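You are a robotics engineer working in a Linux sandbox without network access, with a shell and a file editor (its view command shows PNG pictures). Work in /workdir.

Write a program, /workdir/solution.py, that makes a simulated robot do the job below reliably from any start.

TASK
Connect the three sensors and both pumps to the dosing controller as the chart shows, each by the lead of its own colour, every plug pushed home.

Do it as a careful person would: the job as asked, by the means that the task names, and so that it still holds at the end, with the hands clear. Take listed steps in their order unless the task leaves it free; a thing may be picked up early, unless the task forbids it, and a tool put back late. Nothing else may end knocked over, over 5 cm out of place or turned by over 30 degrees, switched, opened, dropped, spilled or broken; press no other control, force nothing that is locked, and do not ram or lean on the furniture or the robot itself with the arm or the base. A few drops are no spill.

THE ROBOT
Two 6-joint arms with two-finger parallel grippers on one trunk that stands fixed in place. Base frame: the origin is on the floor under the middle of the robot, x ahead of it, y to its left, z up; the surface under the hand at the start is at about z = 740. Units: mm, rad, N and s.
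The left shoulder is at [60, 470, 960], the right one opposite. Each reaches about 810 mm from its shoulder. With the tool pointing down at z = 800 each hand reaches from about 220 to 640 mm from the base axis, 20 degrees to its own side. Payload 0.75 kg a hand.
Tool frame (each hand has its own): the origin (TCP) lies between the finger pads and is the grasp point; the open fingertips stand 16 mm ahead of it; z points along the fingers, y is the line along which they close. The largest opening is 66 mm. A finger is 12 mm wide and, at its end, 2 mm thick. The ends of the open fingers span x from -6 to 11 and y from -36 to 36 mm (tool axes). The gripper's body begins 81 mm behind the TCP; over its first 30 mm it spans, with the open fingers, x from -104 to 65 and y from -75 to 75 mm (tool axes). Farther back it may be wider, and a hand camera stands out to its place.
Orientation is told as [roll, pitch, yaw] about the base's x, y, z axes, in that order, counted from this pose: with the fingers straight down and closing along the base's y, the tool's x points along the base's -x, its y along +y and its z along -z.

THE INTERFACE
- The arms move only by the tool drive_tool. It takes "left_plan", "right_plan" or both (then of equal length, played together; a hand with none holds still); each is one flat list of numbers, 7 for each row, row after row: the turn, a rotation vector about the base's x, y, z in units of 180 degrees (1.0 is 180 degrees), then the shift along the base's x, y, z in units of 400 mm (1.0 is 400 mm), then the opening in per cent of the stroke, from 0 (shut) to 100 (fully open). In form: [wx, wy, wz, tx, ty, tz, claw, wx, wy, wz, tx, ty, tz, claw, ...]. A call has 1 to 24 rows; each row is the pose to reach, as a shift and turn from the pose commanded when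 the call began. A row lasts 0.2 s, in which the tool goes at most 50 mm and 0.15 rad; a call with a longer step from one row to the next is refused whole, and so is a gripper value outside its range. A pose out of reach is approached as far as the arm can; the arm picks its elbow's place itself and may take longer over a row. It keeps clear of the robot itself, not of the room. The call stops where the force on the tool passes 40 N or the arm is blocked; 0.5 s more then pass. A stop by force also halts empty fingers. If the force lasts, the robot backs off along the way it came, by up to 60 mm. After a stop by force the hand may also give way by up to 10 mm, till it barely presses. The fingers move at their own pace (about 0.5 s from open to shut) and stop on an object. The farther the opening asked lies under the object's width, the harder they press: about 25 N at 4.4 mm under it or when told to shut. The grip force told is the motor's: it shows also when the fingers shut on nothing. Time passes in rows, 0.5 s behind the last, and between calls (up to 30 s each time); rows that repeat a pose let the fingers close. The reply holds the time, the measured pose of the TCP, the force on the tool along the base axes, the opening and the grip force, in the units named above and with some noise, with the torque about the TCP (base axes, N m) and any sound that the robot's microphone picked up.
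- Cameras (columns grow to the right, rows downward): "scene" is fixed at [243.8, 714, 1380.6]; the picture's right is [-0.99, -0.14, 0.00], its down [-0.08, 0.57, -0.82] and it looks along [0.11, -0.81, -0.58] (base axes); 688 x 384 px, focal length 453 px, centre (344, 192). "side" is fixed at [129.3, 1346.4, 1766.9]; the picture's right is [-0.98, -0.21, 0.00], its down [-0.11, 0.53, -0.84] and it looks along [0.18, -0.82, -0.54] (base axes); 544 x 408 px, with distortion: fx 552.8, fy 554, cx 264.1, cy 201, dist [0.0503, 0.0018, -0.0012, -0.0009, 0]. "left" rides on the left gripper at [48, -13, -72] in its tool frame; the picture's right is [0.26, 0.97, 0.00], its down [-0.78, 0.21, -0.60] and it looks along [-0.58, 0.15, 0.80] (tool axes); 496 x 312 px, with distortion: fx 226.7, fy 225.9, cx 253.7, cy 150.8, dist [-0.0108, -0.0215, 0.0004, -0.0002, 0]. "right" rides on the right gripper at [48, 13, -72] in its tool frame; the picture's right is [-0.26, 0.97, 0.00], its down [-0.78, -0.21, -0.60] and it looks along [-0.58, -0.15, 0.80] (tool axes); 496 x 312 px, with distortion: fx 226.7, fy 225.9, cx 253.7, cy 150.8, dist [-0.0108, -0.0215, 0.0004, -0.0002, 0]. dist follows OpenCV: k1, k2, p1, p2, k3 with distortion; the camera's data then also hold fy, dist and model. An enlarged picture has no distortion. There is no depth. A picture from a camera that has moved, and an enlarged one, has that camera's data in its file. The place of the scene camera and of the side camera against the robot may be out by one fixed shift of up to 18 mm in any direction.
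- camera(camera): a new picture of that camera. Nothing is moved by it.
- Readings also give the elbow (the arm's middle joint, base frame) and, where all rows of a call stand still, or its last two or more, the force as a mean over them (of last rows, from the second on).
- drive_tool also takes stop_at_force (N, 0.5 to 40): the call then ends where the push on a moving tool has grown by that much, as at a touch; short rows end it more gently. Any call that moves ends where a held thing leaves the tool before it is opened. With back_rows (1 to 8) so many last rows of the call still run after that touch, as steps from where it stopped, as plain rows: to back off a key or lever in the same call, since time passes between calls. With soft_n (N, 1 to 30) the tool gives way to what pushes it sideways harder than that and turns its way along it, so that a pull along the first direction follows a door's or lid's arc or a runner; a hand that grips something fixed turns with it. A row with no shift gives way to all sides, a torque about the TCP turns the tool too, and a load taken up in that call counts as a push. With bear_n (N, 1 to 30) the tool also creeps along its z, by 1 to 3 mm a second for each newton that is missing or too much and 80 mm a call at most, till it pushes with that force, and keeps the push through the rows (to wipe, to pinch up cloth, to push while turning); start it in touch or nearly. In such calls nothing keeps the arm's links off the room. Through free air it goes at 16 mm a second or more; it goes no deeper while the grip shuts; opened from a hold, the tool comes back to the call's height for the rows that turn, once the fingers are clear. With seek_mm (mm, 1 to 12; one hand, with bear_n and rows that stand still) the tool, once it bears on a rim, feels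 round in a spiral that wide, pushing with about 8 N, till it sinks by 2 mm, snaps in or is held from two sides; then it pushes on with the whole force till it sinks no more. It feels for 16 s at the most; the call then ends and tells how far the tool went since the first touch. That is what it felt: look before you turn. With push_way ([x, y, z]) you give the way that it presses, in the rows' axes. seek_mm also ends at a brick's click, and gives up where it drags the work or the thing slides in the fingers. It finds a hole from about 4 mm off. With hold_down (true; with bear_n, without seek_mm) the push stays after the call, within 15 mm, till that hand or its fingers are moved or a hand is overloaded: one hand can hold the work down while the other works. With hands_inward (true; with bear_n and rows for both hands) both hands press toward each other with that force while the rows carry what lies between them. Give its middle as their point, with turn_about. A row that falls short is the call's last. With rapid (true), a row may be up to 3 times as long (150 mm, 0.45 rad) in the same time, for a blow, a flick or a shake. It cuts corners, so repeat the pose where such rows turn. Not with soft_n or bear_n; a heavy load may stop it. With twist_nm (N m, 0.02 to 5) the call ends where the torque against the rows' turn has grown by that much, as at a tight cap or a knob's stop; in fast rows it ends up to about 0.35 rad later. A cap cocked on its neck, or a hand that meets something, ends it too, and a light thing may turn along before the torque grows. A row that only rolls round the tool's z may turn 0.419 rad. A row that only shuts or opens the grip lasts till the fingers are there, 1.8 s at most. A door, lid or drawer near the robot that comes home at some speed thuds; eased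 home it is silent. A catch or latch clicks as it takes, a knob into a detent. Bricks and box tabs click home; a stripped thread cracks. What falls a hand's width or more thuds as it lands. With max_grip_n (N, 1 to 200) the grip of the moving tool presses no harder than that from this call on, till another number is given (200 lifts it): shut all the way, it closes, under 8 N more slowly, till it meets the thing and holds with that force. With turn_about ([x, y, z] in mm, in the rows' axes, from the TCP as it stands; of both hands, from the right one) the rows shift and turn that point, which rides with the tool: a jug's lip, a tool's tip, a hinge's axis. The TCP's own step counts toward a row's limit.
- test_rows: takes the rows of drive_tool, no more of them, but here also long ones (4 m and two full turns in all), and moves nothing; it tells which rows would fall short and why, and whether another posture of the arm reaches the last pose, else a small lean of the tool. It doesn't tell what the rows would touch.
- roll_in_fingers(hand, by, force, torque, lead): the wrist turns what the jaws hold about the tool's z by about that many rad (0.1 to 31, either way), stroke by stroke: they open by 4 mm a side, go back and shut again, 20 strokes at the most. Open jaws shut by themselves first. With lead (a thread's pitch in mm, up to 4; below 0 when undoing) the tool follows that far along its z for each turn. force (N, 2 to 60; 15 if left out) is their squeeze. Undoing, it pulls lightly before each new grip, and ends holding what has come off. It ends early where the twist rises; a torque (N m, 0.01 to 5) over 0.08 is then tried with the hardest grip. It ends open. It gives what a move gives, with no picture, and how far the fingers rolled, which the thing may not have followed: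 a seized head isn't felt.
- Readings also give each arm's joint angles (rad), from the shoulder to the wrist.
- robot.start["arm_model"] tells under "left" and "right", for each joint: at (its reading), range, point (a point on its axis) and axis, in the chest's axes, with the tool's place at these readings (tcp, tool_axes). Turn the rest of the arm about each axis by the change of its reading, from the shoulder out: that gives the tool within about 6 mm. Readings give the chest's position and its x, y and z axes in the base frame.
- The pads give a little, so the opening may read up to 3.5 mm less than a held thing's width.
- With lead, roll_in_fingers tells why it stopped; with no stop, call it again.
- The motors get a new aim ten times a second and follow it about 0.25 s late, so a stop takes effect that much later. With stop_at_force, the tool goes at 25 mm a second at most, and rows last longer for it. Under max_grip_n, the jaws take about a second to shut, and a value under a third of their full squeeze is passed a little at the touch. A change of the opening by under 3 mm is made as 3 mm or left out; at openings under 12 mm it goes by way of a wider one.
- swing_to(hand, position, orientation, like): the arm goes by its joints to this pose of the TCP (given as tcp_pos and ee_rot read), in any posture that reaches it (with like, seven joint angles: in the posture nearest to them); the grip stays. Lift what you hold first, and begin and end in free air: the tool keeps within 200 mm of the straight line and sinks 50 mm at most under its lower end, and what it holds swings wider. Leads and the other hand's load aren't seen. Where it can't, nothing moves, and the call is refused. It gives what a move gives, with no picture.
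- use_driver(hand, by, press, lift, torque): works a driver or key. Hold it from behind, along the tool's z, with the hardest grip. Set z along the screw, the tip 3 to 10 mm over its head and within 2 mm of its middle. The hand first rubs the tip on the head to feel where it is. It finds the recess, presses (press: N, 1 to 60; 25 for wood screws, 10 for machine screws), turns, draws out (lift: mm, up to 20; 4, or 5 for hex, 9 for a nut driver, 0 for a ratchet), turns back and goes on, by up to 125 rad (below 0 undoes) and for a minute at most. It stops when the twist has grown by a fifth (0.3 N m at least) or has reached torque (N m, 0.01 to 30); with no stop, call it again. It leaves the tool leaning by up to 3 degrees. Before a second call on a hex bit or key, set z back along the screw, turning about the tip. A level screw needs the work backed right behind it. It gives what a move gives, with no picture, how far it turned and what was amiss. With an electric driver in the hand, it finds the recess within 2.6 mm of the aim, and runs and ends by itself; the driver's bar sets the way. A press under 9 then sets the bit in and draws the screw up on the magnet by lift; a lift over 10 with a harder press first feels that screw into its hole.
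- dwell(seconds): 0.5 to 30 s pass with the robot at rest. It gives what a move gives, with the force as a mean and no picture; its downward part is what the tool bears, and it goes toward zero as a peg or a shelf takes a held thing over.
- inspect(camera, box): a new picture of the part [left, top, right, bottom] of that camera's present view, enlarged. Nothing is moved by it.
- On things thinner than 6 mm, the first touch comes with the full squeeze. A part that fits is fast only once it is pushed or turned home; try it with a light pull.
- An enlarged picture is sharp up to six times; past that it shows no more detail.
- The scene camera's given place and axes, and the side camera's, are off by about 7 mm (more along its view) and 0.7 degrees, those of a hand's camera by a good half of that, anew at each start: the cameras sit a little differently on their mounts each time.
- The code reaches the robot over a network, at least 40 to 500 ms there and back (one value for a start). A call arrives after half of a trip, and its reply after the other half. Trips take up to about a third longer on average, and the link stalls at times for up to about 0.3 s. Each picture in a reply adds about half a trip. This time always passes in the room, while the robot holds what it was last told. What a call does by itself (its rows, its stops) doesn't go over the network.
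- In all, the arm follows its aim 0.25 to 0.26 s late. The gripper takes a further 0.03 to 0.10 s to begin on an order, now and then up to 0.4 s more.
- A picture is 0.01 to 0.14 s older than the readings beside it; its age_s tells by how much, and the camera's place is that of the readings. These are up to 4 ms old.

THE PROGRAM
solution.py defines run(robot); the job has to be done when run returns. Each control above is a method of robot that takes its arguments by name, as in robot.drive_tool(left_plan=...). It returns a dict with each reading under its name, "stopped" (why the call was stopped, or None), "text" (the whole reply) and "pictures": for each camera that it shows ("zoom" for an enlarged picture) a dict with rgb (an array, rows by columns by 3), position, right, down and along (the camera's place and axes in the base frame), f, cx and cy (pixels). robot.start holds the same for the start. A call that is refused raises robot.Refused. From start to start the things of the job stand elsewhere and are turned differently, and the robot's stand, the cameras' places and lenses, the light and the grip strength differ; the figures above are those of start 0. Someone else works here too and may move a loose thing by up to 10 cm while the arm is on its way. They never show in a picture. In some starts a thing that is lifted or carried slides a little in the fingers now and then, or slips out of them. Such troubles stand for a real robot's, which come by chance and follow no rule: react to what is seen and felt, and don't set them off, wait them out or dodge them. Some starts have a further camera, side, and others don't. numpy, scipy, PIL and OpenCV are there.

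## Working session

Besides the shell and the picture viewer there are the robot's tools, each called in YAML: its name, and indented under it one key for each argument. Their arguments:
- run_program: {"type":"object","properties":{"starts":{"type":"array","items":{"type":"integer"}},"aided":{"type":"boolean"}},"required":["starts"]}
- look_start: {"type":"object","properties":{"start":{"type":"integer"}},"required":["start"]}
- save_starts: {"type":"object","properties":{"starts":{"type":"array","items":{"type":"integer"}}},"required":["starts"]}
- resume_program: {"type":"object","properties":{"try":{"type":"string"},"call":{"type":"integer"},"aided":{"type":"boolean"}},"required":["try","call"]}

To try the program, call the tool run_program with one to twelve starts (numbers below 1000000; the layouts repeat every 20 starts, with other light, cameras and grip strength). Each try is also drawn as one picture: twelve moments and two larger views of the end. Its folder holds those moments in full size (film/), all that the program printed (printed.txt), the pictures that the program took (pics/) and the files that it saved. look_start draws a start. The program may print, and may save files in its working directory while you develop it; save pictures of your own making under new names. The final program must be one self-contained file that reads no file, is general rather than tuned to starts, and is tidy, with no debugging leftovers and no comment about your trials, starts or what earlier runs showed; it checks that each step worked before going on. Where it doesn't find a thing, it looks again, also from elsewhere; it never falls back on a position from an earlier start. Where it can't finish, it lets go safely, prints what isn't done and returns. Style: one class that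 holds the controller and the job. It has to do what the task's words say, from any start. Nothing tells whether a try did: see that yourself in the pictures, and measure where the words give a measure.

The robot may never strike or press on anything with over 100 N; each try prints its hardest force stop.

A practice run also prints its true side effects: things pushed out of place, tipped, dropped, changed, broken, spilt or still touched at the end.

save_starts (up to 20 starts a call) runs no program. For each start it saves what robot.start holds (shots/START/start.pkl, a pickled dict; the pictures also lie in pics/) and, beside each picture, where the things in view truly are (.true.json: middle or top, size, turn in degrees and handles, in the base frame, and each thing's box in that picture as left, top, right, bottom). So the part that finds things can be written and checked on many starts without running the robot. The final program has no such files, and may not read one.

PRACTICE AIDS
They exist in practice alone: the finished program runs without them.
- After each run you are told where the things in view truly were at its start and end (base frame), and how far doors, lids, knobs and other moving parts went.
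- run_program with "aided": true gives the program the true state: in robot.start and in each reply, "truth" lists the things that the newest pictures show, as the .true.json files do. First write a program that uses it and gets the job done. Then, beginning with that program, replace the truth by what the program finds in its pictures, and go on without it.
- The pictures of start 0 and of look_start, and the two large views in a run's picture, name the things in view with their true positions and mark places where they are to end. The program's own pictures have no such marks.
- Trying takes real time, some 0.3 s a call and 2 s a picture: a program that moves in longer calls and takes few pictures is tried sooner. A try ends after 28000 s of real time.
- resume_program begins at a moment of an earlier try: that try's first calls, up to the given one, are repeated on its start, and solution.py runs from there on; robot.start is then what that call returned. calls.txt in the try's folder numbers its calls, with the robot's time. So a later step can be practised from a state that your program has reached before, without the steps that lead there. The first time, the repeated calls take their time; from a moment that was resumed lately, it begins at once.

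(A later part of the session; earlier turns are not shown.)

```bash
cd /workdir && sed -n 330,792p src/c_job.py
```

```text
            raise RuntimeError("something is in the way of the fingers")

    def unsettle(self):
        """Marks all loose plugs as possibly moved."""
        for plug in self.loose:
            plug.fresh = False

    def measure_held(self, arm, colour, view):
        """Finds how the plug sits between the fingers, where it may have slid and turned."""
        if self.width(arm) < NARROWEST_GRIP:
            raise RuntimeError("the plug has slipped out")
        guess = view.tool @ squeezed(arm.held, self.width(arm))
        roll_spread = 0.03 + askew(self.width(arm)) / 3
        plug, quality = fit_plug(view, colour, guess, (3, 1.2, 3, roll_spread, 0.12, 0.03))
        to_beat = quality + 0.08
        for x, z, pitch in grid((0, -6, 6), (0, -4), (0, -0.25, 0.25, -0.5, 0.5)):
            if quality > 0.68:
                break
            slid = guess @ pose((x, 0, z), pitch=pitch)
            other, agreement = fit_plug(view, colour, slid, (3, 1.2, 3, 0.15, 0.12, 0.03))
            if agreement > max(quality, to_beat):
                plug, quality = other, agreement
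        if quality < 0.45:
            raise RuntimeError("the plug can't be made out between the fingers")
        arm.held = inverse(view.tool) @ plug

    def tug(self, plug):
        """Draws a plug that is covered or hard to get at into the open by its cord."""
        self.snags[plug.colour] = 0
        self.tugs[plug.colour, len(self.open_sockets(plug.colour))] += 1
        self.overlook(carried(plug.pose, -X * 100), heading(plug.pose), 270, self.arms.values())
        view, points, choices = self.table_views[0], hand_points(18), []
        other_leads = view.cords * ~coloured(view.image, plug.colour, 0.2)
        for length, place in cord_behind(view, plug):
            beside = project(view, carried(place, grid((-8, 0, 8), (-12, -9, -6, 6, 9, 12), (0,))))
            around = project(view, carried(place, grid(range(-24, 13, 3), range(-21, 22, 3), (0,))))
            trouble = (20 * sampled(view.cords, beside[None]).mean()
                       + 20 * sampled(other_leads, around[None]).mean() + length / 40
                       + 2 * sum(np.linalg.norm(place[:3, 3] - tried) < 25 for tried in self.tugged_at))
            for arm, turn, lean in itertools.product(self.arms.values(), (0, np.pi), (0, 8, -8)):
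                tool = raised(place, 2) @ pose(yaw=turn) @ grip_on_plug(lean, 0, 0)
                cost = self.strain(arm, tool, points) + trouble + abs(lean) / 8 + (not arm.working)
                choices.append((cost, arm, tool, place, length))
        cost, arm, tool, place, length = cheapest(choices or [[np.inf] * 5])
        if cost == np.inf:
            raise RuntimeError("the cord can't be gripped")
        self.tugged_at.append(place[:3, 3])
        goal = self.tug_goal(arm, plug, tool, length)
        arm.opening = 18
        self.travel(arm, raised(tool, 55))
        shift = cord_shift(view, self.look_at(arm, (0, 0, 50), 1.6), plug.colour, place)
        tool = pose(shift - Z * min(shift[2], 7)) @ tool
        self.lower(arm, lambda height: raised(tool, height))
        if not self.pinch_cord(arm):
            self.set_opening(arm, 18)
            tool = raised(tool, 22)
            self.servo(arm, tool, 2.5)
            if not self.pinch_cord(arm):
                raise RuntimeError("the fingers missed the cord")
        self.move(arm, raised(goal, 8), 15, via=[raised(tool, 15), raised(goal, 15)])
        self.release(arm)

    def pinch_cord(self, arm):
        """Holds a cord with about half the full squeeze; tells whether there is one."""
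        self.set_opening(arm, CORD_WIDTH - 3.6)
        return self.reply[arm.name + "_grasp_force"] > 2

    def tug_goal(self, arm, plug, tool, length):
        """Where to take a cord that is gripped this far from its plug, without straining its other end."""
        def openness(place):
            return min(place[0] - STAND_FRONT, -carried(inverse(self.row()), place)[0], 100)

        start, points, choices = plug.pose[:3, 3], hand_points(30), [(np.inf, None)]
        anchors = [carried(self.socket(key), -X * 40) for key in self.plugged if key[0] == plug.colour]
        for shift in grid(range(-210, 211, 30), range(-210, 211, 30), (0,)):
            goal = pose(shift) @ tool
            way = (goal[:3, 3] - start) * [1, 1, 0]
            distance = np.linalg.norm(way)
            drawn = distance - length
            slack = all(np.linalg.norm(goal[:3, 3] - anchor) < CORD_LENGTH - length for anchor in anchors)
            if drawn < 90 and slack:
                end = pose(start + way / max(distance, 1) * max(drawn, 25), yaw=np.arctan2(-way[1], -way[0]))
                gain = openness(end[:3, 3]) + min(drawn, 70) / 2 - 60 * self.clutter(end)
                effort = self.strain(arm, raised(goal, 8), points) * 3 + np.linalg.norm(shift) / 7
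                choices.append((effort - gain, goal))
        cost, goal = cheapest(choices)
        if cost == np.inf:
            raise RuntimeError("there is no room to draw the cord")
        return goal

    # ------------------------------------------------------------ putting a plug in

    def sight_socket(self, arm, key):
        """Looks at the held plug and its socket together; gives the socket's pose as the arm knows it."""
        view = self.look_at(arm, carried(arm.held, X * 4), 2.7)
        self.sight_rings(view, learn=False)
        self.measure_held(arm, key[0], view)
        return self.true_tool(arm, view.joints) @ inverse(view.tool) @ self.socket(key)

    def tip_of(self, arm, target):
        """Where the tip of the held plug is in the frame of the socket that it is to go into."""
        plug = inverse(target.socket) @ self.true_tool(arm) @ arm.held
        return carried(plug, X * (HALF_LENGTH + PIN[target.colour]))

    def holding(self, arm, target, tip):
        """The tool's pose that puts the tip of the held plug at this place in the socket's frame."""
        return self.seated(target.socket @ pose(tip), target.colour, target.roll, 0) @ inverse(arm.held)

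    def press(self, arm, target, tip, force, guided):
        """Goes toward a place and presses along the pin.

        Each joint is led ahead by what it will yield to the force and, when the hole guides
        the pin, by the friction that it meets on the straight way in.
        """
        tool = self.holding(arm, target, tip)
        start = self.joints_for(arm, pose(-3 * target.socket[:3, 0]) @ tool) if guided else arm.joints
        command, _ = self.command_for(arm, self.joints_for(arm, tool), start)
        point = arm.held @ pose(X * (HALF_LENGTH + PIN[target.colour]))
        levers = jacobian(lambda joints: forward(arm, joints) @ point, arm.joints)[:3]
        command += levers.T @ target.socket[:3, 0] * force / self.STIFFNESS
        path = self.path_between(arm, arm.command, command, 2.5)[-12:]
        self.drive(arm, path + path[-1:])
        if self.width(arm) < NARROWEST_GRIP:
            raise RuntimeError("the plug has slipped out")

    def push_home(self, arm, target, aim):
        """Feels the pin into its hole and pushes it on, ever harder; tells whether it clicked home."""
        home, stalls, stops, tip = PIN[target.colour], 0, 0, self.tip_of(arm, target)
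        self.clicked = False
        for _ in range(18):
            depth, off = tip[0], tip[1:] - aim
            if depth < 1.2:
                push = (3.5 + 2 * stalls, *(aim - 0.5 * off * bool(stalls))), 0, False
            elif depth < 3.5 and stalls % 2 and np.linalg.norm(off) > 0.7:
                push = (depth + 2, *(aim - 0.5 * off)), 3, False
            elif depth < home - 5.5:
                push = (depth + 3, *(aim + 0.4 * off)), 6 + 4 * stalls, True
            else:
                push = (depth + 1.5, *(aim + 0.8 * off)), 13 + 4 * stalls, True
            self.press(arm, target, *push)
            tip = self.tip_of(arm, target)
            if self.clicked:
                self.seat(arm, target)
                return True
            gain = tip[0] - depth
            stalls = 0 if gain > 2.5 else stalls + (gain < 1)
            stops += bool(self.reply["stopped"])
            patience = 2 if stops > 1 or tip[0] > home + 0.5 else np.interp(tip[0], (1.2, 3.5), (2, 5))
            if (gain < 1 and stalls > patience) or np.linalg.norm(tip[1:] - aim) > 4:
                break
            if gain < 1 and stalls == 2 and tip[0] > 4:
                self.rock(arm, target)
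        return False

    def rock(self, arm, target):
        """Rocks a plug that binds in its hole, so that it settles between the fingers."""
        pivot, tool = target.socket @ pose(X * 3), self.holding(arm, target, self.tip_of(arm, target))
        for pitch in (4, -4, 0):
            self.move(arm, pivot @ pose(pitch=pitch * DEG) @ inverse(pivot) @ tool)

    def seat(self, arm, target):
        """Pushes a plug that is past its catch on, until it bears firmly on the socket."""
        for force in (12, 15, 18, 21):
            depth, *off = self.tip_of(arm, target)
            self.press(arm, target, (depth + 1, *np.multiply(0.8, off)), force, True)
            firm = force >= 18 or -self.force(arm) @ target.socket[:3, 0] > 22
            if self.reply["stopped"] or (firm and self.tip_of(arm, target)[0] - depth < 0.6):
                break

    def line_up(self, arm, key, target, aim):
        """Brings the pin to just before its hole, looking again while the plug shifts in the fingers."""
        for _ in range(4):
            for depth in (-17, -8):
                self.move(arm, self.holding(arm, target, (depth, *aim)))
            held = arm.held
            target.socket = self.sight_socket(arm, key)
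            if np.linalg.norm(change_between(held, arm.held) * [1, 1, 1, 30, 30, 30]) < 3.5:
                break
            cost, target.roll = self.best_roll(arm, key, arm.held)
            if cost == np.inf:
                raise RuntimeError("the plug has turned too far in the fingers")
        self.move(arm, self.holding(arm, target, (-2.5, *aim)))

    def shed_cord(self, arm, target):
        """Draws the plug back and points its pin down, so that a cord that lies across the pin slides off."""
        points, choices = self.outline(arm, 0), []
        for back, height, pitch in grid((80, 120, 160, 200), (50, 80), (60, 45, 30)):
            tool = target.socket @ pose((-back, 0, height), pitch=pitch * DEG) @ inverse(arm.held)
            choices.append((self.strain(arm, tool, points) + (back - height) / 60 - pitch / 8, tool))
        cost, tool = cheapest(choices)
        self.move(arm, self.holding(arm, target, (-45, 0, 20)), 15)
        if cost < np.inf:
            self.travel(arm, tool, 20)

    def insert(self, arm, key, roll):
        """Brings the held plug to a socket and pushes it home."""
        target = Record(socket=self.socket(key), colour=key[0], roll=roll)
        for aims in ([(0, 0.3)], [(0, 0.3), (0.8, 1.0)], [(0, 0.3), (-0.8, -0.6)]):
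            self.travel(arm, self.holding(arm, target, (-42, 0, 30)), 20)
            self.sight_rings(self.look_at(arm, (0, 0, 15), 1.4))
            target.socket = self.socket(key)
            self.move(arm, self.holding(arm, target, (-26, 0, 3)), 15)
            for aim in np.array(aims):
                self.line_up(arm, key, target, aim)
                home = self.push_home(arm, target, aim)
                self.ease_off(arm)
                if home:
                    self.plugged[key] = target.roll
                    return
                self.draw_out(arm, target)
            self.shed_cord(arm, target)
        raise RuntimeError("the plug does not go in")

    def draw_out(self, arm, target):
        """Draws the pin straight back out of its hole."""
        self.move(arm, self.holding(arm, target, (-10, *self.tip_of(arm, target)[1:])), 4)

    def ease_off(self, arm):
        """Takes the push off the arm, where it stands."""
        self.drive(arm, self.path_between(arm, arm.command, arm.joints + arm.lag[:, 0], 8.0)[-20:])

    def release(self, arm):
        """Opens the fingers and draws them straight back."""
        self.set_opening(arm, 30)
        arm.held = None
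        clear = self.true_tool(arm) @ pose(-Z * 30)
        self.move(arm, self.stepped_back(arm, clear, clear[2, 3] + 25), 15, via=[clear])

    def connect(self, plan):
        """Takes a plug to its socket, unless it has to be freed or gripped anew first."""
        self.snags[plan.plug.colour] += 1
        if not self.close_look(plan):
            plan = self.plan_for(plan.plug)
            if plan.arm is None or not self.close_look(plan):
                raise RuntimeError("the plug does not lie as it seemed to")
        arm, key, plug = plan.arm, plan.key, plan.plug
        picky = self.tugs[plug.colour, len(self.open_sockets(plug.colour))] < 3
        if (picky and plug.covered) or not self.pick(plan, picky):
            self.tug(plug)
            return
        cost, roll = self.best_roll(arm, key, arm.held)
        if cost > 10:
            self.lay_down(arm, key)
            return
        self.insert(arm, key, roll)
        self.release(arm)
        gap = self.gap_seen(arm, key)
        if gap is not None and gap > GAP_WANTED:
            self.check(key)

    # ------------------------------------------------------------ making sure that a plug is home

    def gap_seen(self, arm, key):
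        """How far a plug stands out of its socket: infinite if the socket is empty, None if unclear."""
        view = self.look_at(arm, carried(inverse(self.true_tool(arm)) @ self.socket(key), -X * 8), 2.2)
        ring = self.sight_rings(view).get(key, 0)
        socket, fits = self.socket(key), []
        front = grid((HALF_LENGTH,), (-HALF_WIDTH, HALF_WIDTH), (-HALF_WIDTH, HALF_WIDTH))
        for yaw in (0, 0.17, -0.17):
            home = self.seated(socket @ pose(X * 5, yaw=yaw), key[0], self.plugged.get(key, 0), PIN[key[0]] - 5)
            for back, roll in itertools.product((0, 5, 10), (0, 0.5, -0.5)):
                guess = home @ pose(-X * back, roll=roll)
                plug, quality = fit_plug(view, key[0], guess, (3, 0.5, 0.5, 0.2, 0.02, 0.02))
                gap = -carried(inverse(socket) @ plug, front)[:, 0].min()
                fits.append((quality - back / 100 - abs(yaw) / 2, gap))
            if max(fits)[0] > 0.6:
                break
        quality, gap = max(fits)
        if ring and quality > 0.42:
            return gap
        return np.inf if ring > 40 else None

    def gap_of(self, key):
        """Looks at a plug, from other sides if need be; one that stays unclear counts as a little out."""
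        for turn in (0, 40, -40):
            stances = [(abs(aside) / 20 + abs(tilt - 22) / 10, arm, tilt, turn + aside)
                       for arm in self.arms.values() for tilt in (22, 32, 12) for aside in (0, 20, -20)]
            arm = self.go_to_see(self.socket(key)[:3, 3], 165, stances)
            gap = self.gap_seen(arm, key) if arm else None
            if gap is not None:
                return gap
        return 2 * GAP_ALLOWED

    def put_right(self, key, gap, anew):
        """Takes hold of a plug in its socket and pushes it on, or draws it out and puts it in anew."""
        grips = [inverse(grip_on_plug(0, tilt, 0)) for tilt in (22, 12, 32)]
        cost, roll, arm, held = cheapest([(*self.best_roll(arm, key, held), arm, held)
                                          for arm in self.arms.values() for held in grips])
        if cost == np.inf:
            raise RuntimeError("the plug can't be reached")
        depth = PIN[key[0]] - gap

        def above(height):
            return self.seated(self.socket(key), key[0], roll, depth) @ inverse(held) @ pose(-Z * height)

        arm.opening = 28
        self.travel(arm, above(48))
        self.sight_rings(self.look_at(arm, (0, 0, 50), 1.6))
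        self.lower(arm, above)
        if self.set_opening(arm, 0) < NARROWEST_GRIP:
            del self.plugged[key]
            raise RuntimeError("the plug is not in its socket")
        arm.held, self.plugged[key] = held, roll
        target = Record(socket=self.socket(key), colour=key[0], roll=roll)
        target.socket = target.socket @ pose(self.tip_of(arm, target) - X * depth)
        if anew:
            self.draw_out(arm, target)
            del self.plugged[key]
            self.shed_cord(arm, target)
            self.insert(arm, key, roll)
        elif gap < 3:
            self.seat(arm, target)
        else:
            self.push_home(arm, target, np.zeros(2))
        self.ease_off(arm)
        self.release(arm)

    def check(self, key):
        """Makes sure that a plug is home, by a push or by plugging it anew; tells whether it was so."""
        for anew in (False, True):
            gap = self.gap_of(key)
            if gap == np.inf:
                self.plugged.pop(key, None)
                break
            self.plugged.setdefault(key, 0)
            if gap <= (GAP_ALLOWED if key in self.pushed_again else GAP_WANTED):
                return not anew
            self.pushed_again.add(key)
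            self.put_right(key, gap, anew)
        return False

    # ------------------------------------------------------------ putting a plug aside

    def clutter(self, place):
        """The share of the table round a plug's pose that leads covered when it was last seen."""
        points = carried(place, grid(range(-24, 29, 4), range(-24, 25, 4), (-4,)))
        shares = np.full(len(points), 0.1)
        for view in self.table_views[::-1]:
            seen = self.in_clear_view(view, points)
            shares[seen] = sampled(view.cords, project(view, points)[None])[0][seen]
        return shares.mean()

    def lay_down(self, arm, key):
        """Lays the held plug on a free place from which it can be taken to its socket."""
        grip = grip_on_plug(0, 22, 0)
        taker = min(self.arms.values(), key=lambda other: self.best_roll(other, key, inverse(grip))[0])
        points, choices = hand_points(30), []
        for back, along, yaw in grid((100, 130, 160, 200, 240), range(-150, 151, 30), range(-90, 91, 30)):
            place = self.socket(key) @ pose((-back, along, 7 - SOCKET_HEIGHT), yaw=yaw * DEG)
            cost = self.strain(arm, place @ inverse(arm.held), points)
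            cost += self.strain(taker, place @ grip, points)
            if cost < np.inf:
                choices.append((cost + 30 * self.clutter(place) + (back + abs(along) + abs(yaw)) / 150, place))
        if not choices:
            raise RuntimeError("there is no place to lay the plug down")
        place = cheapest(choices)[1]
        tool = place @ inverse(arm.held)
        self.travel(arm, raised(tool, 55), 20)
        self.move(arm, raised(tool, 12), 15)
        self.move(arm, raised(tool, 1), 6)
        self.release(arm)
        self.expect_plug(key[0], place)

    def expect_plug(self, colour, place):
        """Notes where to look for a plug that has left the fingers."""
        self.loose.append(Record(colour=colour, pose=place, quality=0.8, fresh=False, covered=False,
                                 crowding=0, shift=0, opening=28))

    def put_back(self, arm, key):
        """Draws the held plug away from the sockets and lays it down."""
        tool = self.true_tool(arm)
        back = 20 * self.row()[:3, 0] * (carried(inverse(self.row()), tool[:3, 3])[0] > -70)
        self.move(arm, self.stepped_back(arm, pose(-back) @ tool, 815), 10, via=[pose(-back) @ tool])
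        self.lay_down(arm, key)

    def note_lost(self, key, place):
        """A plug that left the fingers is sought below this place; near its socket, that is checked first."""
        self.expect_plug(key[0], pose((*place[:2, 3], TABLE + 7), yaw=heading(place)))
        if np.linalg.norm(place[:3, 3] - self.socket(key)[:3, 3]) < 45:
            self.plugged[key] = 0

    def let_go(self, key):
        """After a step that failed: puts down whatever a hand holds, and lifts the hand clear."""
        self.unsettle()
        for arm in self.arms.values():
            if arm.held is not None and key not in self.plugged:
                if self.width(arm) > NARROWEST_GRIP and self.attempt(self.put_back, arm, key):
                    continue
                if arm.held is not None:
                    self.note_lost(key, self.true_tool(arm) @ arm.held)
            if arm.opening < CORD_WIDTH or self.true_tool(arm)[2, 3] < TABLE + 65:
                self.attempt(self.release, arm)

    # ------------------------------------------------------------ the job

    def attempt(self, step, *arguments):
        """Runs a step; gives False, and prints why, if it goes wrong."""
        try:
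            return step(*arguments) is not False
        except (RuntimeError, ValueError, self.robot.Refused) as trouble:
            print(f"{step.__name__.replace('_', ' ')}: {trouble}")
            return False

    def prepare(self, first):
        """Calibrates each arm, and has it look for the leads of the devices on its side."""
        for side in (first, -first):
            self.calibrate(next(arm for arm in self.arms.values() if arm.side == side))
            self.search([colour for colour in HUE if SOCKETS[colour, "device"] * side > 0], thorough=False)

    def next_plug(self):
        """Connects one more plug, or at least brings one to a better place."""
        plan = self.choose()
        if plan.arm is None or self.snags[plan.plug.colour] > 1:
            self.setbacks[plan.plug.colour] += 0.5
            worked = self.attempt(self.tug, plan.plug)
        else:
            worked = self.attempt(self.connect, plan)
            self.failed_grips += [(plan.key, plan.arm.name, plan.tilt)] * (not worked)
        if not worked:
            self.setbacks[plan.plug.colour] += 1
            self.let_go(plan.key)
            if plan.key in self.plugged:
                self.was_home(plan.key)

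    def was_home(self, key):
        """Checks a plug, and leaves the hands clear if that goes wrong."""
        home = self.attempt(self.check, key)
        if not home:
            self.let_go(key)
        return home

    def check_all(self):
        """Looks at every socket; gives those whose plugs were not home."""
        side = 1 if self.arms["left"].working else -1
        return [key for key in sorted(SOCKETS, key=lambda key: -side * SOCKETS[key]) if not self.was_home(key)]

    def work(self):
        """Connects the plugs and looks them over, until all are home; gives those that are not."""
        steps, doubtful = 0, []
        for rounds in range(MOST_ROUNDS):
            while (len(self.plugged) < len(SOCKETS) and self.vain_searches <= rounds
                   and steps < MOST_STEPS and self.jolts < MOST_JOLTS):
                steps += 1
                self.attempt(self.next_plug)
            doubtful = self.check_all()
            if not doubtful or self.jolts >= MOST_JOLTS:
                break
        return doubtful

    def run(self):
        ready = any(self.attempt(self.prepare, first) for first in (1, -1, 1, -1))
        left = self.work() if ready else list(SOCKETS)
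        for arm in self.arms.values():
            self.attempt(self.park, arm)
        for colour, end in left:
            where = DEVICE[colour] if end == "device" else end
            print(f"not done: the {colour} lead is not home in the {where}")
        if not left:
            print("all ten plugs are home")


def run(robot):
    Wiring(robot).run()
```

```bash
cd /workdir && sed -n 1,609p src/a_head.py
```

```text
"""Connects the three sensors and both pumps to the dosing controller.

The hand cameras are the only eyes.  The row of coloured socket rings serves to find the
devices and to calibrate each arm; plugs are found, on the table and between the fingers, by
fitting their outline.  Poses are 4 x 4 matrices in the base frame; units are mm, rad and N.
"""
import itertools
from collections import Counter
from types import SimpleNamespace as Record

import cv2
import numpy as np
from scipy.ndimage import distance_transform_edt

DEG = np.pi / 180
X, Y, Z = np.eye(3)
TABLE = 740.0

# The leads, by the chart: hue, the device that each one serves, and the length of its pins.
HUE = {"blue": 222, "yellow": 46, "green": 139, "purple": 269, "red": 3}
DEVICE = {"blue": "pH sensor", "yellow": "REDOX sensor", "green": "TEMP sensor",
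          "purple": "ENZYME pump", "red": "ACID pump"}
PIN = {"blue": 14.0, "yellow": 14.0, "green": 14.0, "purple": 10.0, "red": 10.0}

# The sockets in the frame of their row (x into the devices, y to the left along the row).
SOCKETS = {("blue", "device"): 315.0, ("yellow", "device"): 252.0, ("green", "device"): 189.0,
           ("blue", "controller"): 90.0, ("yellow", "controller"): 45.0,
           ("green", "controller"): 0.0, ("purple", "controller"): -60.0,
           ("red", "controller"): -110.0, ("purple", "device"): -220.0, ("red", "device"): -315.0}
SOCKET_HEIGHT = 45.0
DEVICE_TOP, ROW_HALF_LENGTH = 80.0, 375.0
CHART_BEHIND, CHART_TOP = 100.0, 230.0
RING_RADIUS, RING_OUTER = 10.2, 12.3

# A plug in its own frame (x toward the pin, origin in the middle of its square body).
HALF_LENGTH, HALF_WIDTH, ROUNDING, BOOT = 14.0, 6.97, 2.95, 10.2
CORD_LENGTH, CORD_WIDTH = 460.0, 5.0
GAP_WANTED, GAP_ALLOWED = 0.65, 1.1
NARROWEST_GRIP, WIDEST_GRIP = 11.0, 19.2

# The hand in the tool frame.
FINGERS_DOWN = np.diag([-1.0, 1.0, -1.0, 1.0])
STROKE = 66.0
TIP_CORNER = (8.6, 15.5)
WRIST, FULL_STRETCH = 200.0, 603.0
JOINTS, JOINT_MARGIN = [0, 1, 3, 4, 5, 6], 0.12
SIDE = {"left": 1, "right": -1}

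# The robot's stand and the feet of its arms, and the distance that the robot keeps from them.
STAND_FRONT, STAND_TOP, KEEP_OFF = 170.0, 820.0, 9.0
FOOT, FOOT_RADIUS, FOOT_TOP = (60.0, 470.0), 100.0, 884.0

# When to give up: after so many attempts at a plug, unwanted stops of an arm, or rounds of checks.
MOST_STEPS, MOST_JOLTS, MOST_ROUNDS = 45, 15, 5


# ---------------------------------------------------------------- geometry

def rotation(vector):
    return cv2.Rodrigues(np.asarray(vector, float).reshape(3, 1))[0]


def rotation_vector(matrix):
    skew = np.array([matrix[2, 1] - matrix[1, 2], matrix[0, 2] - matrix[2, 0],
                     matrix[1, 0] - matrix[0, 1]]) / 2
    sine = np.linalg.norm(skew)
    return skew * np.arctan2(sine, (np.trace(matrix) - 1) / 2) / max(sine, 1e-12)


def pose(position=(0, 0, 0), roll=0.0, pitch=0.0, yaw=0.0):
    result = np.eye(4)
    result[:3, :3] = rotation(Z * yaw) @ rotation(Y * pitch) @ rotation(X * roll)
    result[:3, 3] = position
    return result


def inverse(frame):
    return np.linalg.inv(frame)


def carried(frame, points):
    """Points that are given in a frame, in the axes that the frame is given in."""
    return np.asarray(points, float) @ frame[:3, :3].T + frame[:3, 3]


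def nudged(frame, change):
    """The frame shifted, and turned about its own origin, by six numbers in the outer axes."""
    result = frame.copy()
    result[:3, 3] += change[:3]
    result[:3, :3] = rotation(change[3:]) @ frame[:3, :3]
    return result


def change_between(start, end):
    """The six numbers that nudge one frame onto another."""
    return np.r_[end[:3, 3] - start[:3, 3], rotation_vector(end[:3, :3] @ start[:3, :3].T)]


def raised(frame, height):
    return pose(Z * height) @ frame


def heading(frame):
    return np.arctan2(frame[1, 0], frame[0, 0])


def wrapped(angle):
    return (angle + np.pi) % (2 * np.pi) - np.pi


def angle_about(axis, start, end):
    return np.arctan2(np.linalg.det([axis, start, end]), start @ end - (axis @ start) * (axis @ end))


def grid(xs, ys, zs):
    return np.array(list(itertools.product(xs, ys, zs)), float)


def cheapest(choices):
    return min(choices, key=lambda choice: choice[0])


def forward(arm, joints):
    """The tool's pose at these joint angles."""
    chain = np.eye(4)
    for axis, point, turn in zip(arm.axes, arm.points, joints - arm.at):
        link = np.eye(4)
        link[:3, :3] = rotation(axis * turn)
        link[:3, 3] = point - link[:3, :3] @ point
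        chain = chain @ link
    return chain @ arm.home


def backward(arm, tool):
    """The joint angles for a pose, in the arm's starting posture; None if out of reach."""
    axes, (_, shoulder, elbow, _, wrist, _) = arm.axes, arm.points
    moved = tool @ inverse(arm.home)
    upper, fore, goal = elbow - shoulder, wrist - elbow, carried(moved, wrist) - shoulder
    cosine = (goal @ goal - upper @ upper - fore @ fore) / (2 * np.sqrt((upper @ upper) * (fore @ fore)))
    if abs(cosine) > 1:
        return None
    turns = np.zeros(6)
    turns[0] = angle_about(axes[0], wrist - shoulder, goal)
    bend = angle_about(axes[2], upper, fore)
    turns[2] = np.sign(bend) * np.arccos(cosine) - bend
    swing, fold = rotation(axes[0] * turns[0]), rotation(axes[2] * turns[2])
    turns[1] = angle_about(axes[1], upper + fold @ fore, swing.T @ goal)
    rest = (swing @ rotation(axes[1] * turns[1]) @ fold).T @ moved[:3, :3]
    aim = rest @ axes[5]
    bend = angle_about(axes[4], axes[3], axes[5])
    turns[4] = np.sign(bend) * np.arccos(np.clip(aim @ axes[3], -1, 1)) - bend
    nod = rotation(axes[4] * turns[4])
    turns[3] = angle_about(axes[3], nod @ axes[5], aim)
    turns[5] = angle_about(axes[5], axes[4], (rotation(axes[3] * turns[3]) @ nod).T @ rest @ axes[4])
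    return wrapped(arm.at + turns)


def hand(position=(0, 0, 0), lean=0.0, tilt=0.0, yaw=0.0):
    """A tool pose with the fingers down, tilted forward, leant sideways and turned (degrees)."""
    return pose(position, roll=lean * DEG, yaw=yaw * DEG) @ pose(pitch=-tilt * DEG) @ FINGERS_DOWN


def grip_on_plug(lean, tilt, shift):
    """The tool's pose in a lying plug's frame, with the fingertips just over the table."""
    sine, cosine = np.sin(tilt * DEG), np.cos(tilt * DEG)
    height = 16 * cosine + max(8.6 * sine, -4 * sine) + (11 * abs(np.sin(lean * DEG)) - 6) / np.cos(lean * DEG)
    return pose(roll=lean * DEG) @ hand((shift - 2.5 + 2.5 * cosine - 10 * sine, 0, height), tilt=tilt)


def askew(width):
    """By how much a plug's body is rolled out of square with fingers that are this far apart."""
    return np.interp(width, (13.2, 15.2, 15.9), (0, 24, 45)) * DEG


def squeezed(plug, width):
    """How a plug sits, in the tool frame, once the fingers have closed on it to this width."""
    axis = plug[:3, 0] * [1, 0, 1] / np.hypot(plug[0, 0], plug[2, 0])
    held = pose(plug[:3, 3] * [1, 0, 1])
    held[:3, :3] = np.c_[axis, Y, np.cross(axis, Y)]
    return held @ pose(roll=-np.copysign(askew(width), plug[1, 2]))


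def hand_points(opening):
    """Points on the surface of the hand, each with the distance that it has to keep from things."""
    fingers = [(x, side * (opening / 2 + np.interp(z, (-81, -45, 15), (34, 26, 2))), z,
                np.interp(z, (-45, 0), (3, 0)))
               for z in range(15, -76, -9) for side in (1, -1)
               for x in (-5 - 0.22 * (15 - z), 2, 9 + 0.19 * (15 - z))]
    body = np.vstack([grid((-28, 0, 28), np.linspace(-70, 70, 11), (-81, -105)),
                      grid(np.linspace(-104, -48, 5), (-25, 0, 25), (-97, -130)),
                      grid((40, 63), (-15, 15), (-73, -95)),
                      grid((-40, 40), (-40, 40), (-130, -165, -200))])
    return np.vstack([fingers, np.c_[body, np.full(len(body), 5.0)]])


def stand_gap(points):
    """How far points lie from the robot's stand and the feet of its arms."""
    x, y, z = points.T
    return np.minimum(np.maximum(x - STAND_FRONT, z - STAND_TOP),
                      np.maximum(np.hypot(x - FOOT[0], np.abs(y) - FOOT[1]) - FOOT_RADIUS, z - FOOT_TOP))


def jacobian(function, values, step=1e-5):
    """How the pose that the function gives changes with each of the values."""
    here = function(values)
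    return np.array([change_between(here, function(values + d)) / step
                     for d in np.eye(len(values)) * step]).T


# ---------------------------------------------------------------- pictures

def white_of(rgb):
    """What a camera makes of white: the level of the bright pixels, in the hue of those not burnt out."""
    pixels = rgb.reshape(-1, 3)[::7] + 0.5
    level = np.percentile(pixels.mean(1), 78)
    pixels = pixels[pixels.max(1) < 250]
    pixels = pixels[pixels.mean(1) > 0.55 * level]
    return level * np.median(pixels / pixels.mean(1, keepdims=True), axis=0)


def tint(image, colour):
    """How much of the colour each white-balanced pixel has, and whether it is of that hue."""
    a = image[..., 0] - (image[..., 1] + image[..., 2]) / 2
    b = 0.866 * (image[..., 1] - image[..., 2])
    cosine, sine = np.cos(HUE[colour] * DEG), np.sin(HUE[colour] * DEG)
    amount = a * cosine + b * sine
    return amount, (np.abs(b * cosine - a * sine) < 0.36 * amount) & (amount > 0.05)


def coloured(image, colour, saturation=0.27):
    """A mask of the pixels that have a lead's colour."""
    amount, of_hue = tint(image, colour)
    return of_hue & (amount > saturation * image.max(-1))


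def project(view, points):
    """The pixels at which points are seen."""
    local = (np.asarray(points, float) - view.camera[:3, 3]) @ view.camera[:3, :3]
    return view.centre + view.f * local[..., :2] / np.maximum(local[..., 2:], 1.0)


def rays(view, pixels):
    """Directions through the pixels, scaled to unit depth."""
    flat = (np.asarray(pixels, float) - view.centre) / view.f
    return flat @ view.camera[:3, :2].T + view.camera[:3, 2]


def scale_at(view, point):
    """Pixels to a millimetre."""
    return view.f / max((point - view.camera[:3, 3]) @ view.camera[:3, 2], 1.0)


def in_picture(view, pixels, margin=2):
    size = np.array(view.image.shape[1::-1])
    return np.all((pixels >= margin) & (pixels < size - 1 - margin), axis=-1)


def sampled(image, pixels):
    pixels = np.clip(pixels, -1e4, 1e4).astype(np.float32)
    return cv2.remap(image, pixels[..., 0], pixels[..., 1], cv2.INTER_LINEAR,
                     borderMode=cv2.BORDER_REPLICATE)


def edge_slopes(view, points, normals, pivot):
    """How far points move along their picture normals as they are shifted or turned about a pivot."""
    offsets = points - view.camera[:3, 3]
    depth = (offsets @ view.camera[:3, 2])[:, None]
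    across = normals @ view.camera[:3, :2].T
    slope = view.f / depth * (across - (across * offsets).sum(1, keepdims=True) / depth * view.camera[:3, 2])
    return np.c_[slope, np.cross(points - pivot, slope)]


def robust_step(slopes, errors, information, drift, tolerance, noise):
    """The change that best explains the errors, given a prior; far outliers count for little."""
    step = np.zeros(len(drift))
    for width in np.array([4, 2, 1, 1]) * tolerance:
        weights = 1 / (1 + ((errors - slopes @ step) / width) ** 2) ** 2 / noise ** 2
        total = slopes.T @ (slopes * weights[:, None]) + information
        step = np.linalg.solve(total, slopes.T @ (weights * errors) - information @ drift)
    return step, total


def whole_rings(view):
    """Coloured rings with a dark middle, as (colour, pixel, place judged from the size)."""
    found = []
    for colour in HUE:
        mask = coloured(view.image, colour, 0.25).astype(np.uint8)
        contours, tree = cv2.findContours(mask, cv2.RETR_CCOMP, cv2.CHAIN_APPROX_NONE)
        for index, hole in enumerate(contours):
            if tree[0, index, 3] < 0 or len(hole) < 10:
                continue
            rim = contours[tree[0, index, 3]]
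            area = cv2.contourArea(rim)
            pixel, diameters, _ = cv2.fitEllipse(rim)
            if (min(diameters) < 7 or not 0.15 < cv2.contourArea(hole) / area < 0.8
                    or abs(np.pi * diameters[0] * diameters[1] / 4 / area - 1) > 0.06
                    or sampled(view.image, np.array([[pixel]])).mean() > 0.6):
                continue
            depth = 2 * RING_OUTER * view.f / max(diameters)
            found.append((colour, np.array(pixel), view.camera[:3, 3] + rays(view, pixel) * depth))
    return found


def ring_arcs(view, colour, socket, reach):
    """Where the middle of a ring's band is seen: (points of the ring, picture normals, pixels)."""
    angles = np.linspace(0, 2 * np.pi, 48, endpoint=False)
    spokes = np.c_[0 * angles, np.cos(angles), np.sin(angles)]
    step = 0.125
    radii = RING_RADIUS + np.arange(-reach - 3, reach + 3, step)
    pixels = project(view, carried(socket, spokes[:, None] * radii[None, :, None]))
    profiles = sampled(view.image, pixels)
    amounts, good = tint(profiles, colour)[0], coloured(profiles, colour, 0.2)
    near = np.abs(radii - RING_RADIUS) < reach
    hits = []
    for spoke, amount, usable in zip(spokes, amounts, good & near & in_picture(view, pixels).all(1)[:, None]):
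        if not usable.any():
            continue
        peak = np.argmax(amount * usable)
        low = np.nonzero(amount < amount[peak] / 2)[0]
        if not (low < peak).any() or not (low > peak).any():
            continue
        first, last = low[low < peak][-1], low[low > peak][0]
        inner = radii[first] + step * (amount[peak] / 2 - amount[first]) / (amount[first + 1] - amount[first])
        outer = radii[last] - step * (amount[peak] / 2 - amount[last]) / (amount[last - 1] - amount[last])
        if 2.6 < outer - inner < 4.4 + 2.5 / scale_at(view, socket[:3, 3]):
            hits.append(np.r_[spoke, (inner + outer) / 2])
    if len(hits) < 6:
        return np.zeros((0, 3)), np.zeros((0, 2)), np.zeros((0, 2))
    spokes, radii = np.array(hits)[:, :3], np.array(hits)[:, 3:]
    points = carried(socket, spokes * RING_RADIUS)
    further = carried(socket, spokes * RING_RADIUS + 0.1 * np.cross(X, spokes))
    along = project(view, further) - project(view, points)
    normals = along[:, ::-1] * [1, -1] / np.linalg.norm(along, axis=1, keepdims=True)
    return points, normals, project(view, carried(socket, spokes * radii))


def plug_parts():
    """Surface points of a plug's convex parts: body, boot and the start of the cord."""
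    a, b = np.meshgrid(*[np.linspace(0, np.pi / 2, 6)] * 2)
    corner = np.stack([np.cos(a) * np.cos(b), np.sin(a) * np.cos(b), np.sin(b)], -1).reshape(-1, 3)
    corner = (corner - 1) * ROUNDING + [HALF_LENGTH, HALF_WIDTH, HALF_WIDTH]
    angles = np.linspace(0, 2 * np.pi, 24, endpoint=False)

    def circle(behind, radius):
        return np.c_[0 * angles - HALF_LENGTH - behind, radius * np.cos(angles), radius * np.sin(angles)]

    return [np.vstack([corner * signs for signs in grid(*[(1, -1)] * 3)]),
            np.vstack([circle(0, 4.45), circle(BOOT, 2.9)]),
            np.vstack([circle(BOOT, 2.0), circle(BOOT + 8, 2.4)])]


PLUG_PARTS = plug_parts()


def plug_outline(view, plug, count=70):
    """Points on the outline of a plug's body and boot, and their outward picture normals."""
    pixels = [project(view, carried(plug, part)).astype(np.float32) for part in PLUG_PARTS]
    hulls = [cv2.convexHull(p, returnPoints=False)[:, 0] for p in pixels]
    polygons = [p[hull] for p, hull in zip(pixels, hulls)]
    step = max(cv2.arcLength(polygons[0], True) / count, 0.05)
    points, normals = [], []
    for part in (0, 1):
        corners = PLUG_PARTS[part][hulls[part]]
        sides = np.roll(polygons[part], -1, 0) - polygons[part]
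        lengths = np.linalg.norm(sides, axis=1) + 1e-9
        ends = np.cumsum(lengths)
        marks = np.arange(step / 2, ends[-1], step)
        side = np.searchsorted(ends, marks)
        share = (1 - (ends[side] - marks) / lengths[side])[:, None]
        free = np.array([all(cv2.pointPolygonTest(polygons[other], (float(u), float(v)), True) < -step / 2
                             for other in range(3) if other != part)
                         for u, v in polygons[part][side] + sides[side] * share], bool)
        points.append((corners[side] * (1 - share) + np.roll(corners, -1, 0)[side] * share)[free])
        normals.append((sides[side, ::-1] * [1, -1] / lengths[side, None])[free])
    return carried(plug, np.vstack(points)), np.vstack(normals)


def colour_edges(view, colour, pixels, normals, reach):
    """How far along each normal the colour ends, and whether such an edge is there."""
    half = 5
    offsets = np.arange(-2 * reach - half - 2, 2 * reach + half + 3) / 2
    profiles = sampled(view.image, pixels[:, None] + normals[:, None] * offsets[None, :, None])
    inside = coloured(profiles, colour)
    ends = (inside[:, :-1] & ~inside[:, 1:])[:, half:-half]
    end = np.where(ends, np.abs(offsets[half:-half - 1]), 1e9).argmin(1)
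    rows = np.arange(len(pixels))
    window = profiles[rows[:, None], end[:, None] + np.arange(2 * half + 2)]
    contrast = window[:, 0] - window[:, -1]
    axis = contrast - 0.75 * contrast.mean(1, keepdims=True)
    whole = np.maximum((contrast * axis).sum(1), 1e-6)
    shares = ((window - window[:, -1:]) * axis[:, None]).sum(2) / whole[:, None]
    found = offsets[end] + (np.clip(shares, 0, 1).sum(1) - 0.5) / 2
    valid = (ends[rows, end] & inside[rows, end] & ~inside[rows, end + 2 * half + 1]
             & in_picture(view, pixels + normals * found[:, None]))
    return found, valid


def sharp_edges(view, colour, pixels, normals, reach):
    """How far along each normal the sharpest edge lies, and whether it has the colour inside it."""
    offsets = np.arange(-2 * reach - 3, 2 * reach + 4) / 2
    lines = pixels[:, None] + normals[:, None] * offsets[None, :, None]
    along = (normals[:, ::-1] * [1, -1])[:, None]
    profiles = np.mean([sampled(view.image, lines + along * shift) for shift in (-1, 0, 1)], axis=0)
    levels = np.sqrt(profiles)
    change = np.linalg.norm(levels[:, 4:] - levels[:, :-4], axis=2)
    peak = np.argmax(change[:, 1:-1] * np.exp(-0.5 * (offsets[3:-3] / reach) ** 2), axis=1) + 1
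    rows = np.arange(len(pixels))
    before, top, after = (change[rows, peak + shift] for shift in (-1, 0, 1))
    curvature = np.maximum(4 * top - 2 * (before + after), 1e-6)
    found = offsets[peak + 2] + np.clip((after - before) / curvature, -1, 1) / 2
    edges = pixels + normals * found[:, None]
    inside = coloured(sampled(view.image, (edges - 4 * normals)[None])[0], colour)
    return found, inside & (top > 0.06) & in_picture(view, edges)


def fit_plug(view, colour, guess, spread, fine_edges=sharp_edges):
    """A plug's pose from its outline, and the share of the outline that agrees with it.

    The spread tells how far it may be from the guess, along and about its own axes.
    """
    axes = np.kron(np.eye(2), guess[:3, :3])
    information = axes @ np.diag(np.array(spread, float) ** -2) @ axes.T
    plug = guess
    for reach in (5, 3, 2, 1.2, 0.8, 0.6, 0.4):
        scale = scale_at(view, plug[:3, 3])
        if not 0.2 < scale < 25:
            return guess, 0.0
        points, normals = plug_outline(view, plug)
        edges = fine_edges if reach < 1.5 and scale > 3 else colour_edges
        errors, valid = edges(view, colour, project(view, points), normals, max(2, int(reach * scale + 1)))
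        slopes = edge_slopes(view, points, normals, plug[:3, 3])
        tolerance = max(0.5, reach * scale / 4)
        step, _ = robust_step(slopes[valid], errors[valid], information, change_between(guess, plug),
                              tolerance, 2 * tolerance)
        plug = nudged(plug, step)
    return plug, np.mean(valid & (np.abs(errors - slopes @ step) < max(0.8, 0.2 * scale)))


def outline_match(view, mask, plug, shifts, band=1.8):
    """For each shift of a plug, the share of its outline with colour inside and none outside."""
    points, normals = plug_outline(view, plug, 30)
    pixels = project(view, points[None] + shifts[:, None])
    normals = normals * band * scale_at(view, plug[:3, 3])
    return np.mean(sampled(mask, pixels - normals) * (1 - sampled(mask, pixels + normals)), axis=1)


def right_way_round(view, mask, plug):
    """From 1, where there is colour behind a plug's body and none before it, to -1 for the reverse."""
    boot, pin = (project(view, carried(plug, np.outer(way * np.arange(19, 30), X))) for way in (-1, 1))
    return np.mean(sampled(mask, boot[None])) - np.mean(sampled(mask, pin[None]))


def plug_near(view, colour, mask, place):
    """The plug that best fits the colour round a place on the table: (score, pose, quality)."""
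    def fitted(guess, slack):
        plug, quality = fit_plug(view, colour, guess, (8, 8, 3, slack, slack, 0.3), colour_edges)
        return quality + 0.15 * right_way_round(view, mask, plug) - slack / 2, plug, quality

    guesses = []
    for yaw in np.arange(24) * 15 * DEG:
        shifts = grid((-6, -3, 0, 3, 6), (-2, 0, 2), (0,)) @ rotation(Z * yaw).T
        match = outline_match(view, mask, pose(place, yaw=yaw), shifts)
        guesses.append((match.max(), yaw, place + shifts[match.argmax()]))
    guesses.sort(key=lambda guess: -guess[0])
    opposite = next(g for g in guesses if abs(wrapped(g[1] - guesses[0][1])) > 100 * DEG)
    fits = [fitted(pose(at, yaw=yaw), 0.08) for match, yaw, at in (guesses[0], opposite) if match > 0.35]
    if fits and max(fit[2] for fit in fits) < 0.8 and scale_at(view, place) > 1.2:
        for _, flat, _ in list(fits):
            sight = (view.camera[:3, 3] - flat[:3, 3]) / (view.camera[2, 3] - flat[2, 3])
            for roll, pitch in itertools.product((0.35, -0.35), (0, 0.45)):
                middle = flat[:3, 3] + sight * (place[2] + 14 * pitch - flat[2, 3])
                fits.append(fitted(pose(middle, roll, pitch, heading(flat)), 0.25))
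    return max(fits, key=lambda fit: fit[0], default=(0, None, 0))


def lying_plugs(view, colour, wanted):
    """The plugs of a colour that lie on the table at places that `wanted` accepts."""
    mask = coloured(view.image, colour, 0.3)
    thickness = cv2.distanceTransform(mask.astype(np.uint8), cv2.DIST_L2, 5)
    rows, columns = np.nonzero((thickness >= cv2.dilate(thickness, np.ones((5, 5)))) & (thickness > 2))
    directions = rays(view, np.c_[columns, rows])
    depths = (TABLE + 7 - view.camera[2, 3]) / np.minimum(directions[:, 2], -0.05)
    places = view.camera[:3, 3] + directions * depths[:, None]
    radii = (thickness[rows, columns] - 0.5) * depths / view.f
    mask, tried, found = mask.astype(np.float32), [], []
    for index in np.argsort(-radii):
        place = places[index]
        if (4.3 < radii[index] < 15 and directions[index, 2] < -0.25 and wanted(place)
                and all(np.linalg.norm(place - other) > 14 for other in tried)):
            tried.append(place)
    fits = [plug_near(view, colour, mask, place) for place in tried]
    for _, plug, quality in sorted(fits, key=lambda fit: -fit[0]):
        if quality > 0.45 and all(np.linalg.norm(plug[:3, 3] - other.pose[:3, 3]) > 12 for other in found):
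            found.append(Record(colour=colour, pose=plug, quality=quality, eye=view.camera[:3, 3]))
    return found


def uncovered(view, colour):
    """The view with the leads of other colours painted over by what lies beside them."""
    vivid = np.ptp(view.image, axis=2) > np.maximum(0.25 * view.image.max(2), 0.1)
    other = cv2.dilate((vivid & ~tint(view.image, colour)[1]).astype(np.uint8), np.ones((3, 3)))
    nearest = distance_transform_edt(other, return_distances=False, return_indices=True)
    return Record(**{**vars(view), "image": view.image[tuple(nearest)]})


def share_seen(view, plug, sides, height):
    """How much of a slice through a lying plug's body shows the plug's own hue."""
    points = carried(plug.pose, grid(range(-12, 12), sides, (height,)))
    return tint(sampled(view.image, project(view, points)[None]), plug.colour)[1].mean()


def plugs_in(view, colour, wanted):
    """The lying plugs of a colour; if none shows plainly, those that other leads partly hide."""
    return (lying_plugs(view, colour, wanted)
            or [plug for plug in lying_plugs(uncovered(view, colour), colour, wanted)
                if share_seen(view, plug, range(-6, 7), 0) > 0.47])


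def standing_plug(view, plug):
    """The best fit for a plug that seemed to lie flat from afar, should its cord hold it up on its pin."""
    place, fits = plug.pose[:3, 3], []
    sight = (plug.eye - place) / (plug.eye[2] - place[2])
    for pitch, turn, roll in grid((0.5, 0.8, 1.1), (0, 0.4, -0.4), (0, 0.5, -0.5)):
        middle = place + sight * (TABLE + 22 * np.sin(pitch) - place[2])
        guess = pose(middle, roll, pitch, heading(plug.pose) + turn)
        fits.append(fit_plug(view, plug.colour, guess, (8, 8, 5, 0.3, 0.3, 0.3), colour_edges))
    best, quality = max(fits, key=lambda fit: fit[1])
    return Record(colour=plug.colour, pose=best, quality=quality, eye=view.camera[:3, 3])


def cord_behind(view, plug):
    """Bare places along the cord of a lying plug, as (length of cord, pose), as far as it can be followed."""
    mask = coloured(view.image, plug.colour).astype(np.float32)
    place = np.r_[carried(plug.pose, -X * (HALF_LENGTH + BOOT))[:2], TABLE + 3]
    course, turns, trail, hidden = heading(plug.pose), np.arange(-45, 46, 5) * DEG, [], 0
    for length in range(32, 352, 8):
        ways = -np.c_[np.cos(course + turns), np.sin(course + turns), 0 * turns]
        pixels = project(view, place + ways[:, None] * np.arange(2, 17, 2)[:, None])
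        cover = (sampled(mask, pixels) * in_picture(view, pixels)).mean(1)
        best = np.argmax(cover - 0.1 * np.abs(turns))
        hidden = hidden + 1 if cover[best] < 0.35 else 0
        if hidden > 5:
            break
        course, place = course + turns[best], place + 8 * ways[best]
        if cover[best] > 0.6 and length % 16:
            trail.append((length, pose(place, yaw=course)))
    return trail


def cord_shift(far, near, colour, place):
    """How far a place on a cord, which may be off the table, truly lies from where the far view put it."""
    sight = (far.camera[:3, 3] - place[:3, 3]) / (far.camera[2, 3] - place[2, 3])
    heights, asides, _ = grid(range(0, 46, 3), range(-4, 5), (0,)).T
    shifts = np.outer(heights, sight) + np.outer(asides, place[:3, 1])
    points = shifts[:, None] + carried(place, grid(range(-6, 7, 2), (-2, 0, 2), (0,)))
    cover = sampled(coloured(near.image, colour).astype(np.float32), project(near, points)).mean(1)
    return shifts[np.argmax(cover - heights / 200 - np.abs(asides) / 30)]


def cords_in(view):
    """A mask of all that has the colour of a lead."""
    return np.any([coloured(view.image, colour, 0.35) for colour in HUE], axis=0).astype(np.float32)


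def note_room(view, cords, plug):
    """Notes whether another lead covers a lying plug, and where the fingers fit best beside it."""
    def pixels(points):
        return project(view, carried(plug.pose, points))

    plug.covered = share_seen(view, plug, (-2, 0, 2), HALF_WIDTH) < 0.88
    own = np.zeros(cords.shape, np.uint8)
    for part in PLUG_PARTS:
        cv2.fillConvexPoly(own, cv2.convexHull(pixels(part).round().astype(np.int32)), 1)
    own = cv2.dilate(own, np.ones((3, 3)), iterations=int(1 + 0.5 * scale_at(view, plug.pose[:3, 3])))
    sides = np.arange(7.5, 24, 1.5)
    points = grid(np.arange(-18, 19, 1.5), np.r_[-sides, sides], (-4,))
    taken = sampled(cords * (1 - own), pixels(points)[None])[0]
    choices = []
    for shift, opening in itertools.product((0, -3, -6, 3), (28, 24, 21)):
        swept = (np.clip((9 - np.abs(points[:, 0] - shift)) / 3, 0, 1)
                 * np.clip((opening / 2 + 6 - np.abs(points[:, 1])) / 3, 0, 1))
        choices.append((taken @ swept / 25 + abs(shift) / 30 + (28 - opening) / 50, shift, opening))
    plug.crowding, plug.shift, plug.opening = min(choices)


def other_lead_caught(view, colour, held, width):
    """Whether the cord of another lead runs between the fingers, over the plug that they hold."""
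    points = carried(squeezed(held, 0), grid(range(-10, 13), np.linspace(-width / 2, width / 2, 9), (0,)))
    between = sampled(view.image, project(view, carried(view.tool, points - 5 * Z))[None])
    return np.any([coloured(between, other, 0.35) for other in HUE if other != colour], axis=0).mean() > 0.08


def fingertip_rays(views):
    """Directions, in the camera's axes, to the corners of both fingertips, which stay dark in all views."""
    dark = np.all([(v.image.max(2) < 0.55) & (np.ptp(v.image, axis=2) < 0.13) for v in views], axis=0)
    dark = cv2.morphologyEx(dark.astype(np.uint8), cv2.MORPH_OPEN,
                            cv2.getStructuringElement(cv2.MORPH_ELLIPSE, (5, 5)))
    labels = cv2.connectedComponents(dark)[1]
    view, corners = views[0], []
    for side, border in ((-1, labels[:, :5]), (1, labels[:, -5:])):
        if not border.any():
            return None
        rows, columns = np.nonzero(labels == np.bincount(border[border > 0]).argmax())
        x, y, z = (rays(view, np.c_[columns, rows]) @ view.tool[:3, :3]).T
        best = np.argmax(np.arctan2(x, z) - 0.5 * side * y / np.hypot(x, z))
        corners.append(np.array([x[best], y[best], z[best]]))
    return corners
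```

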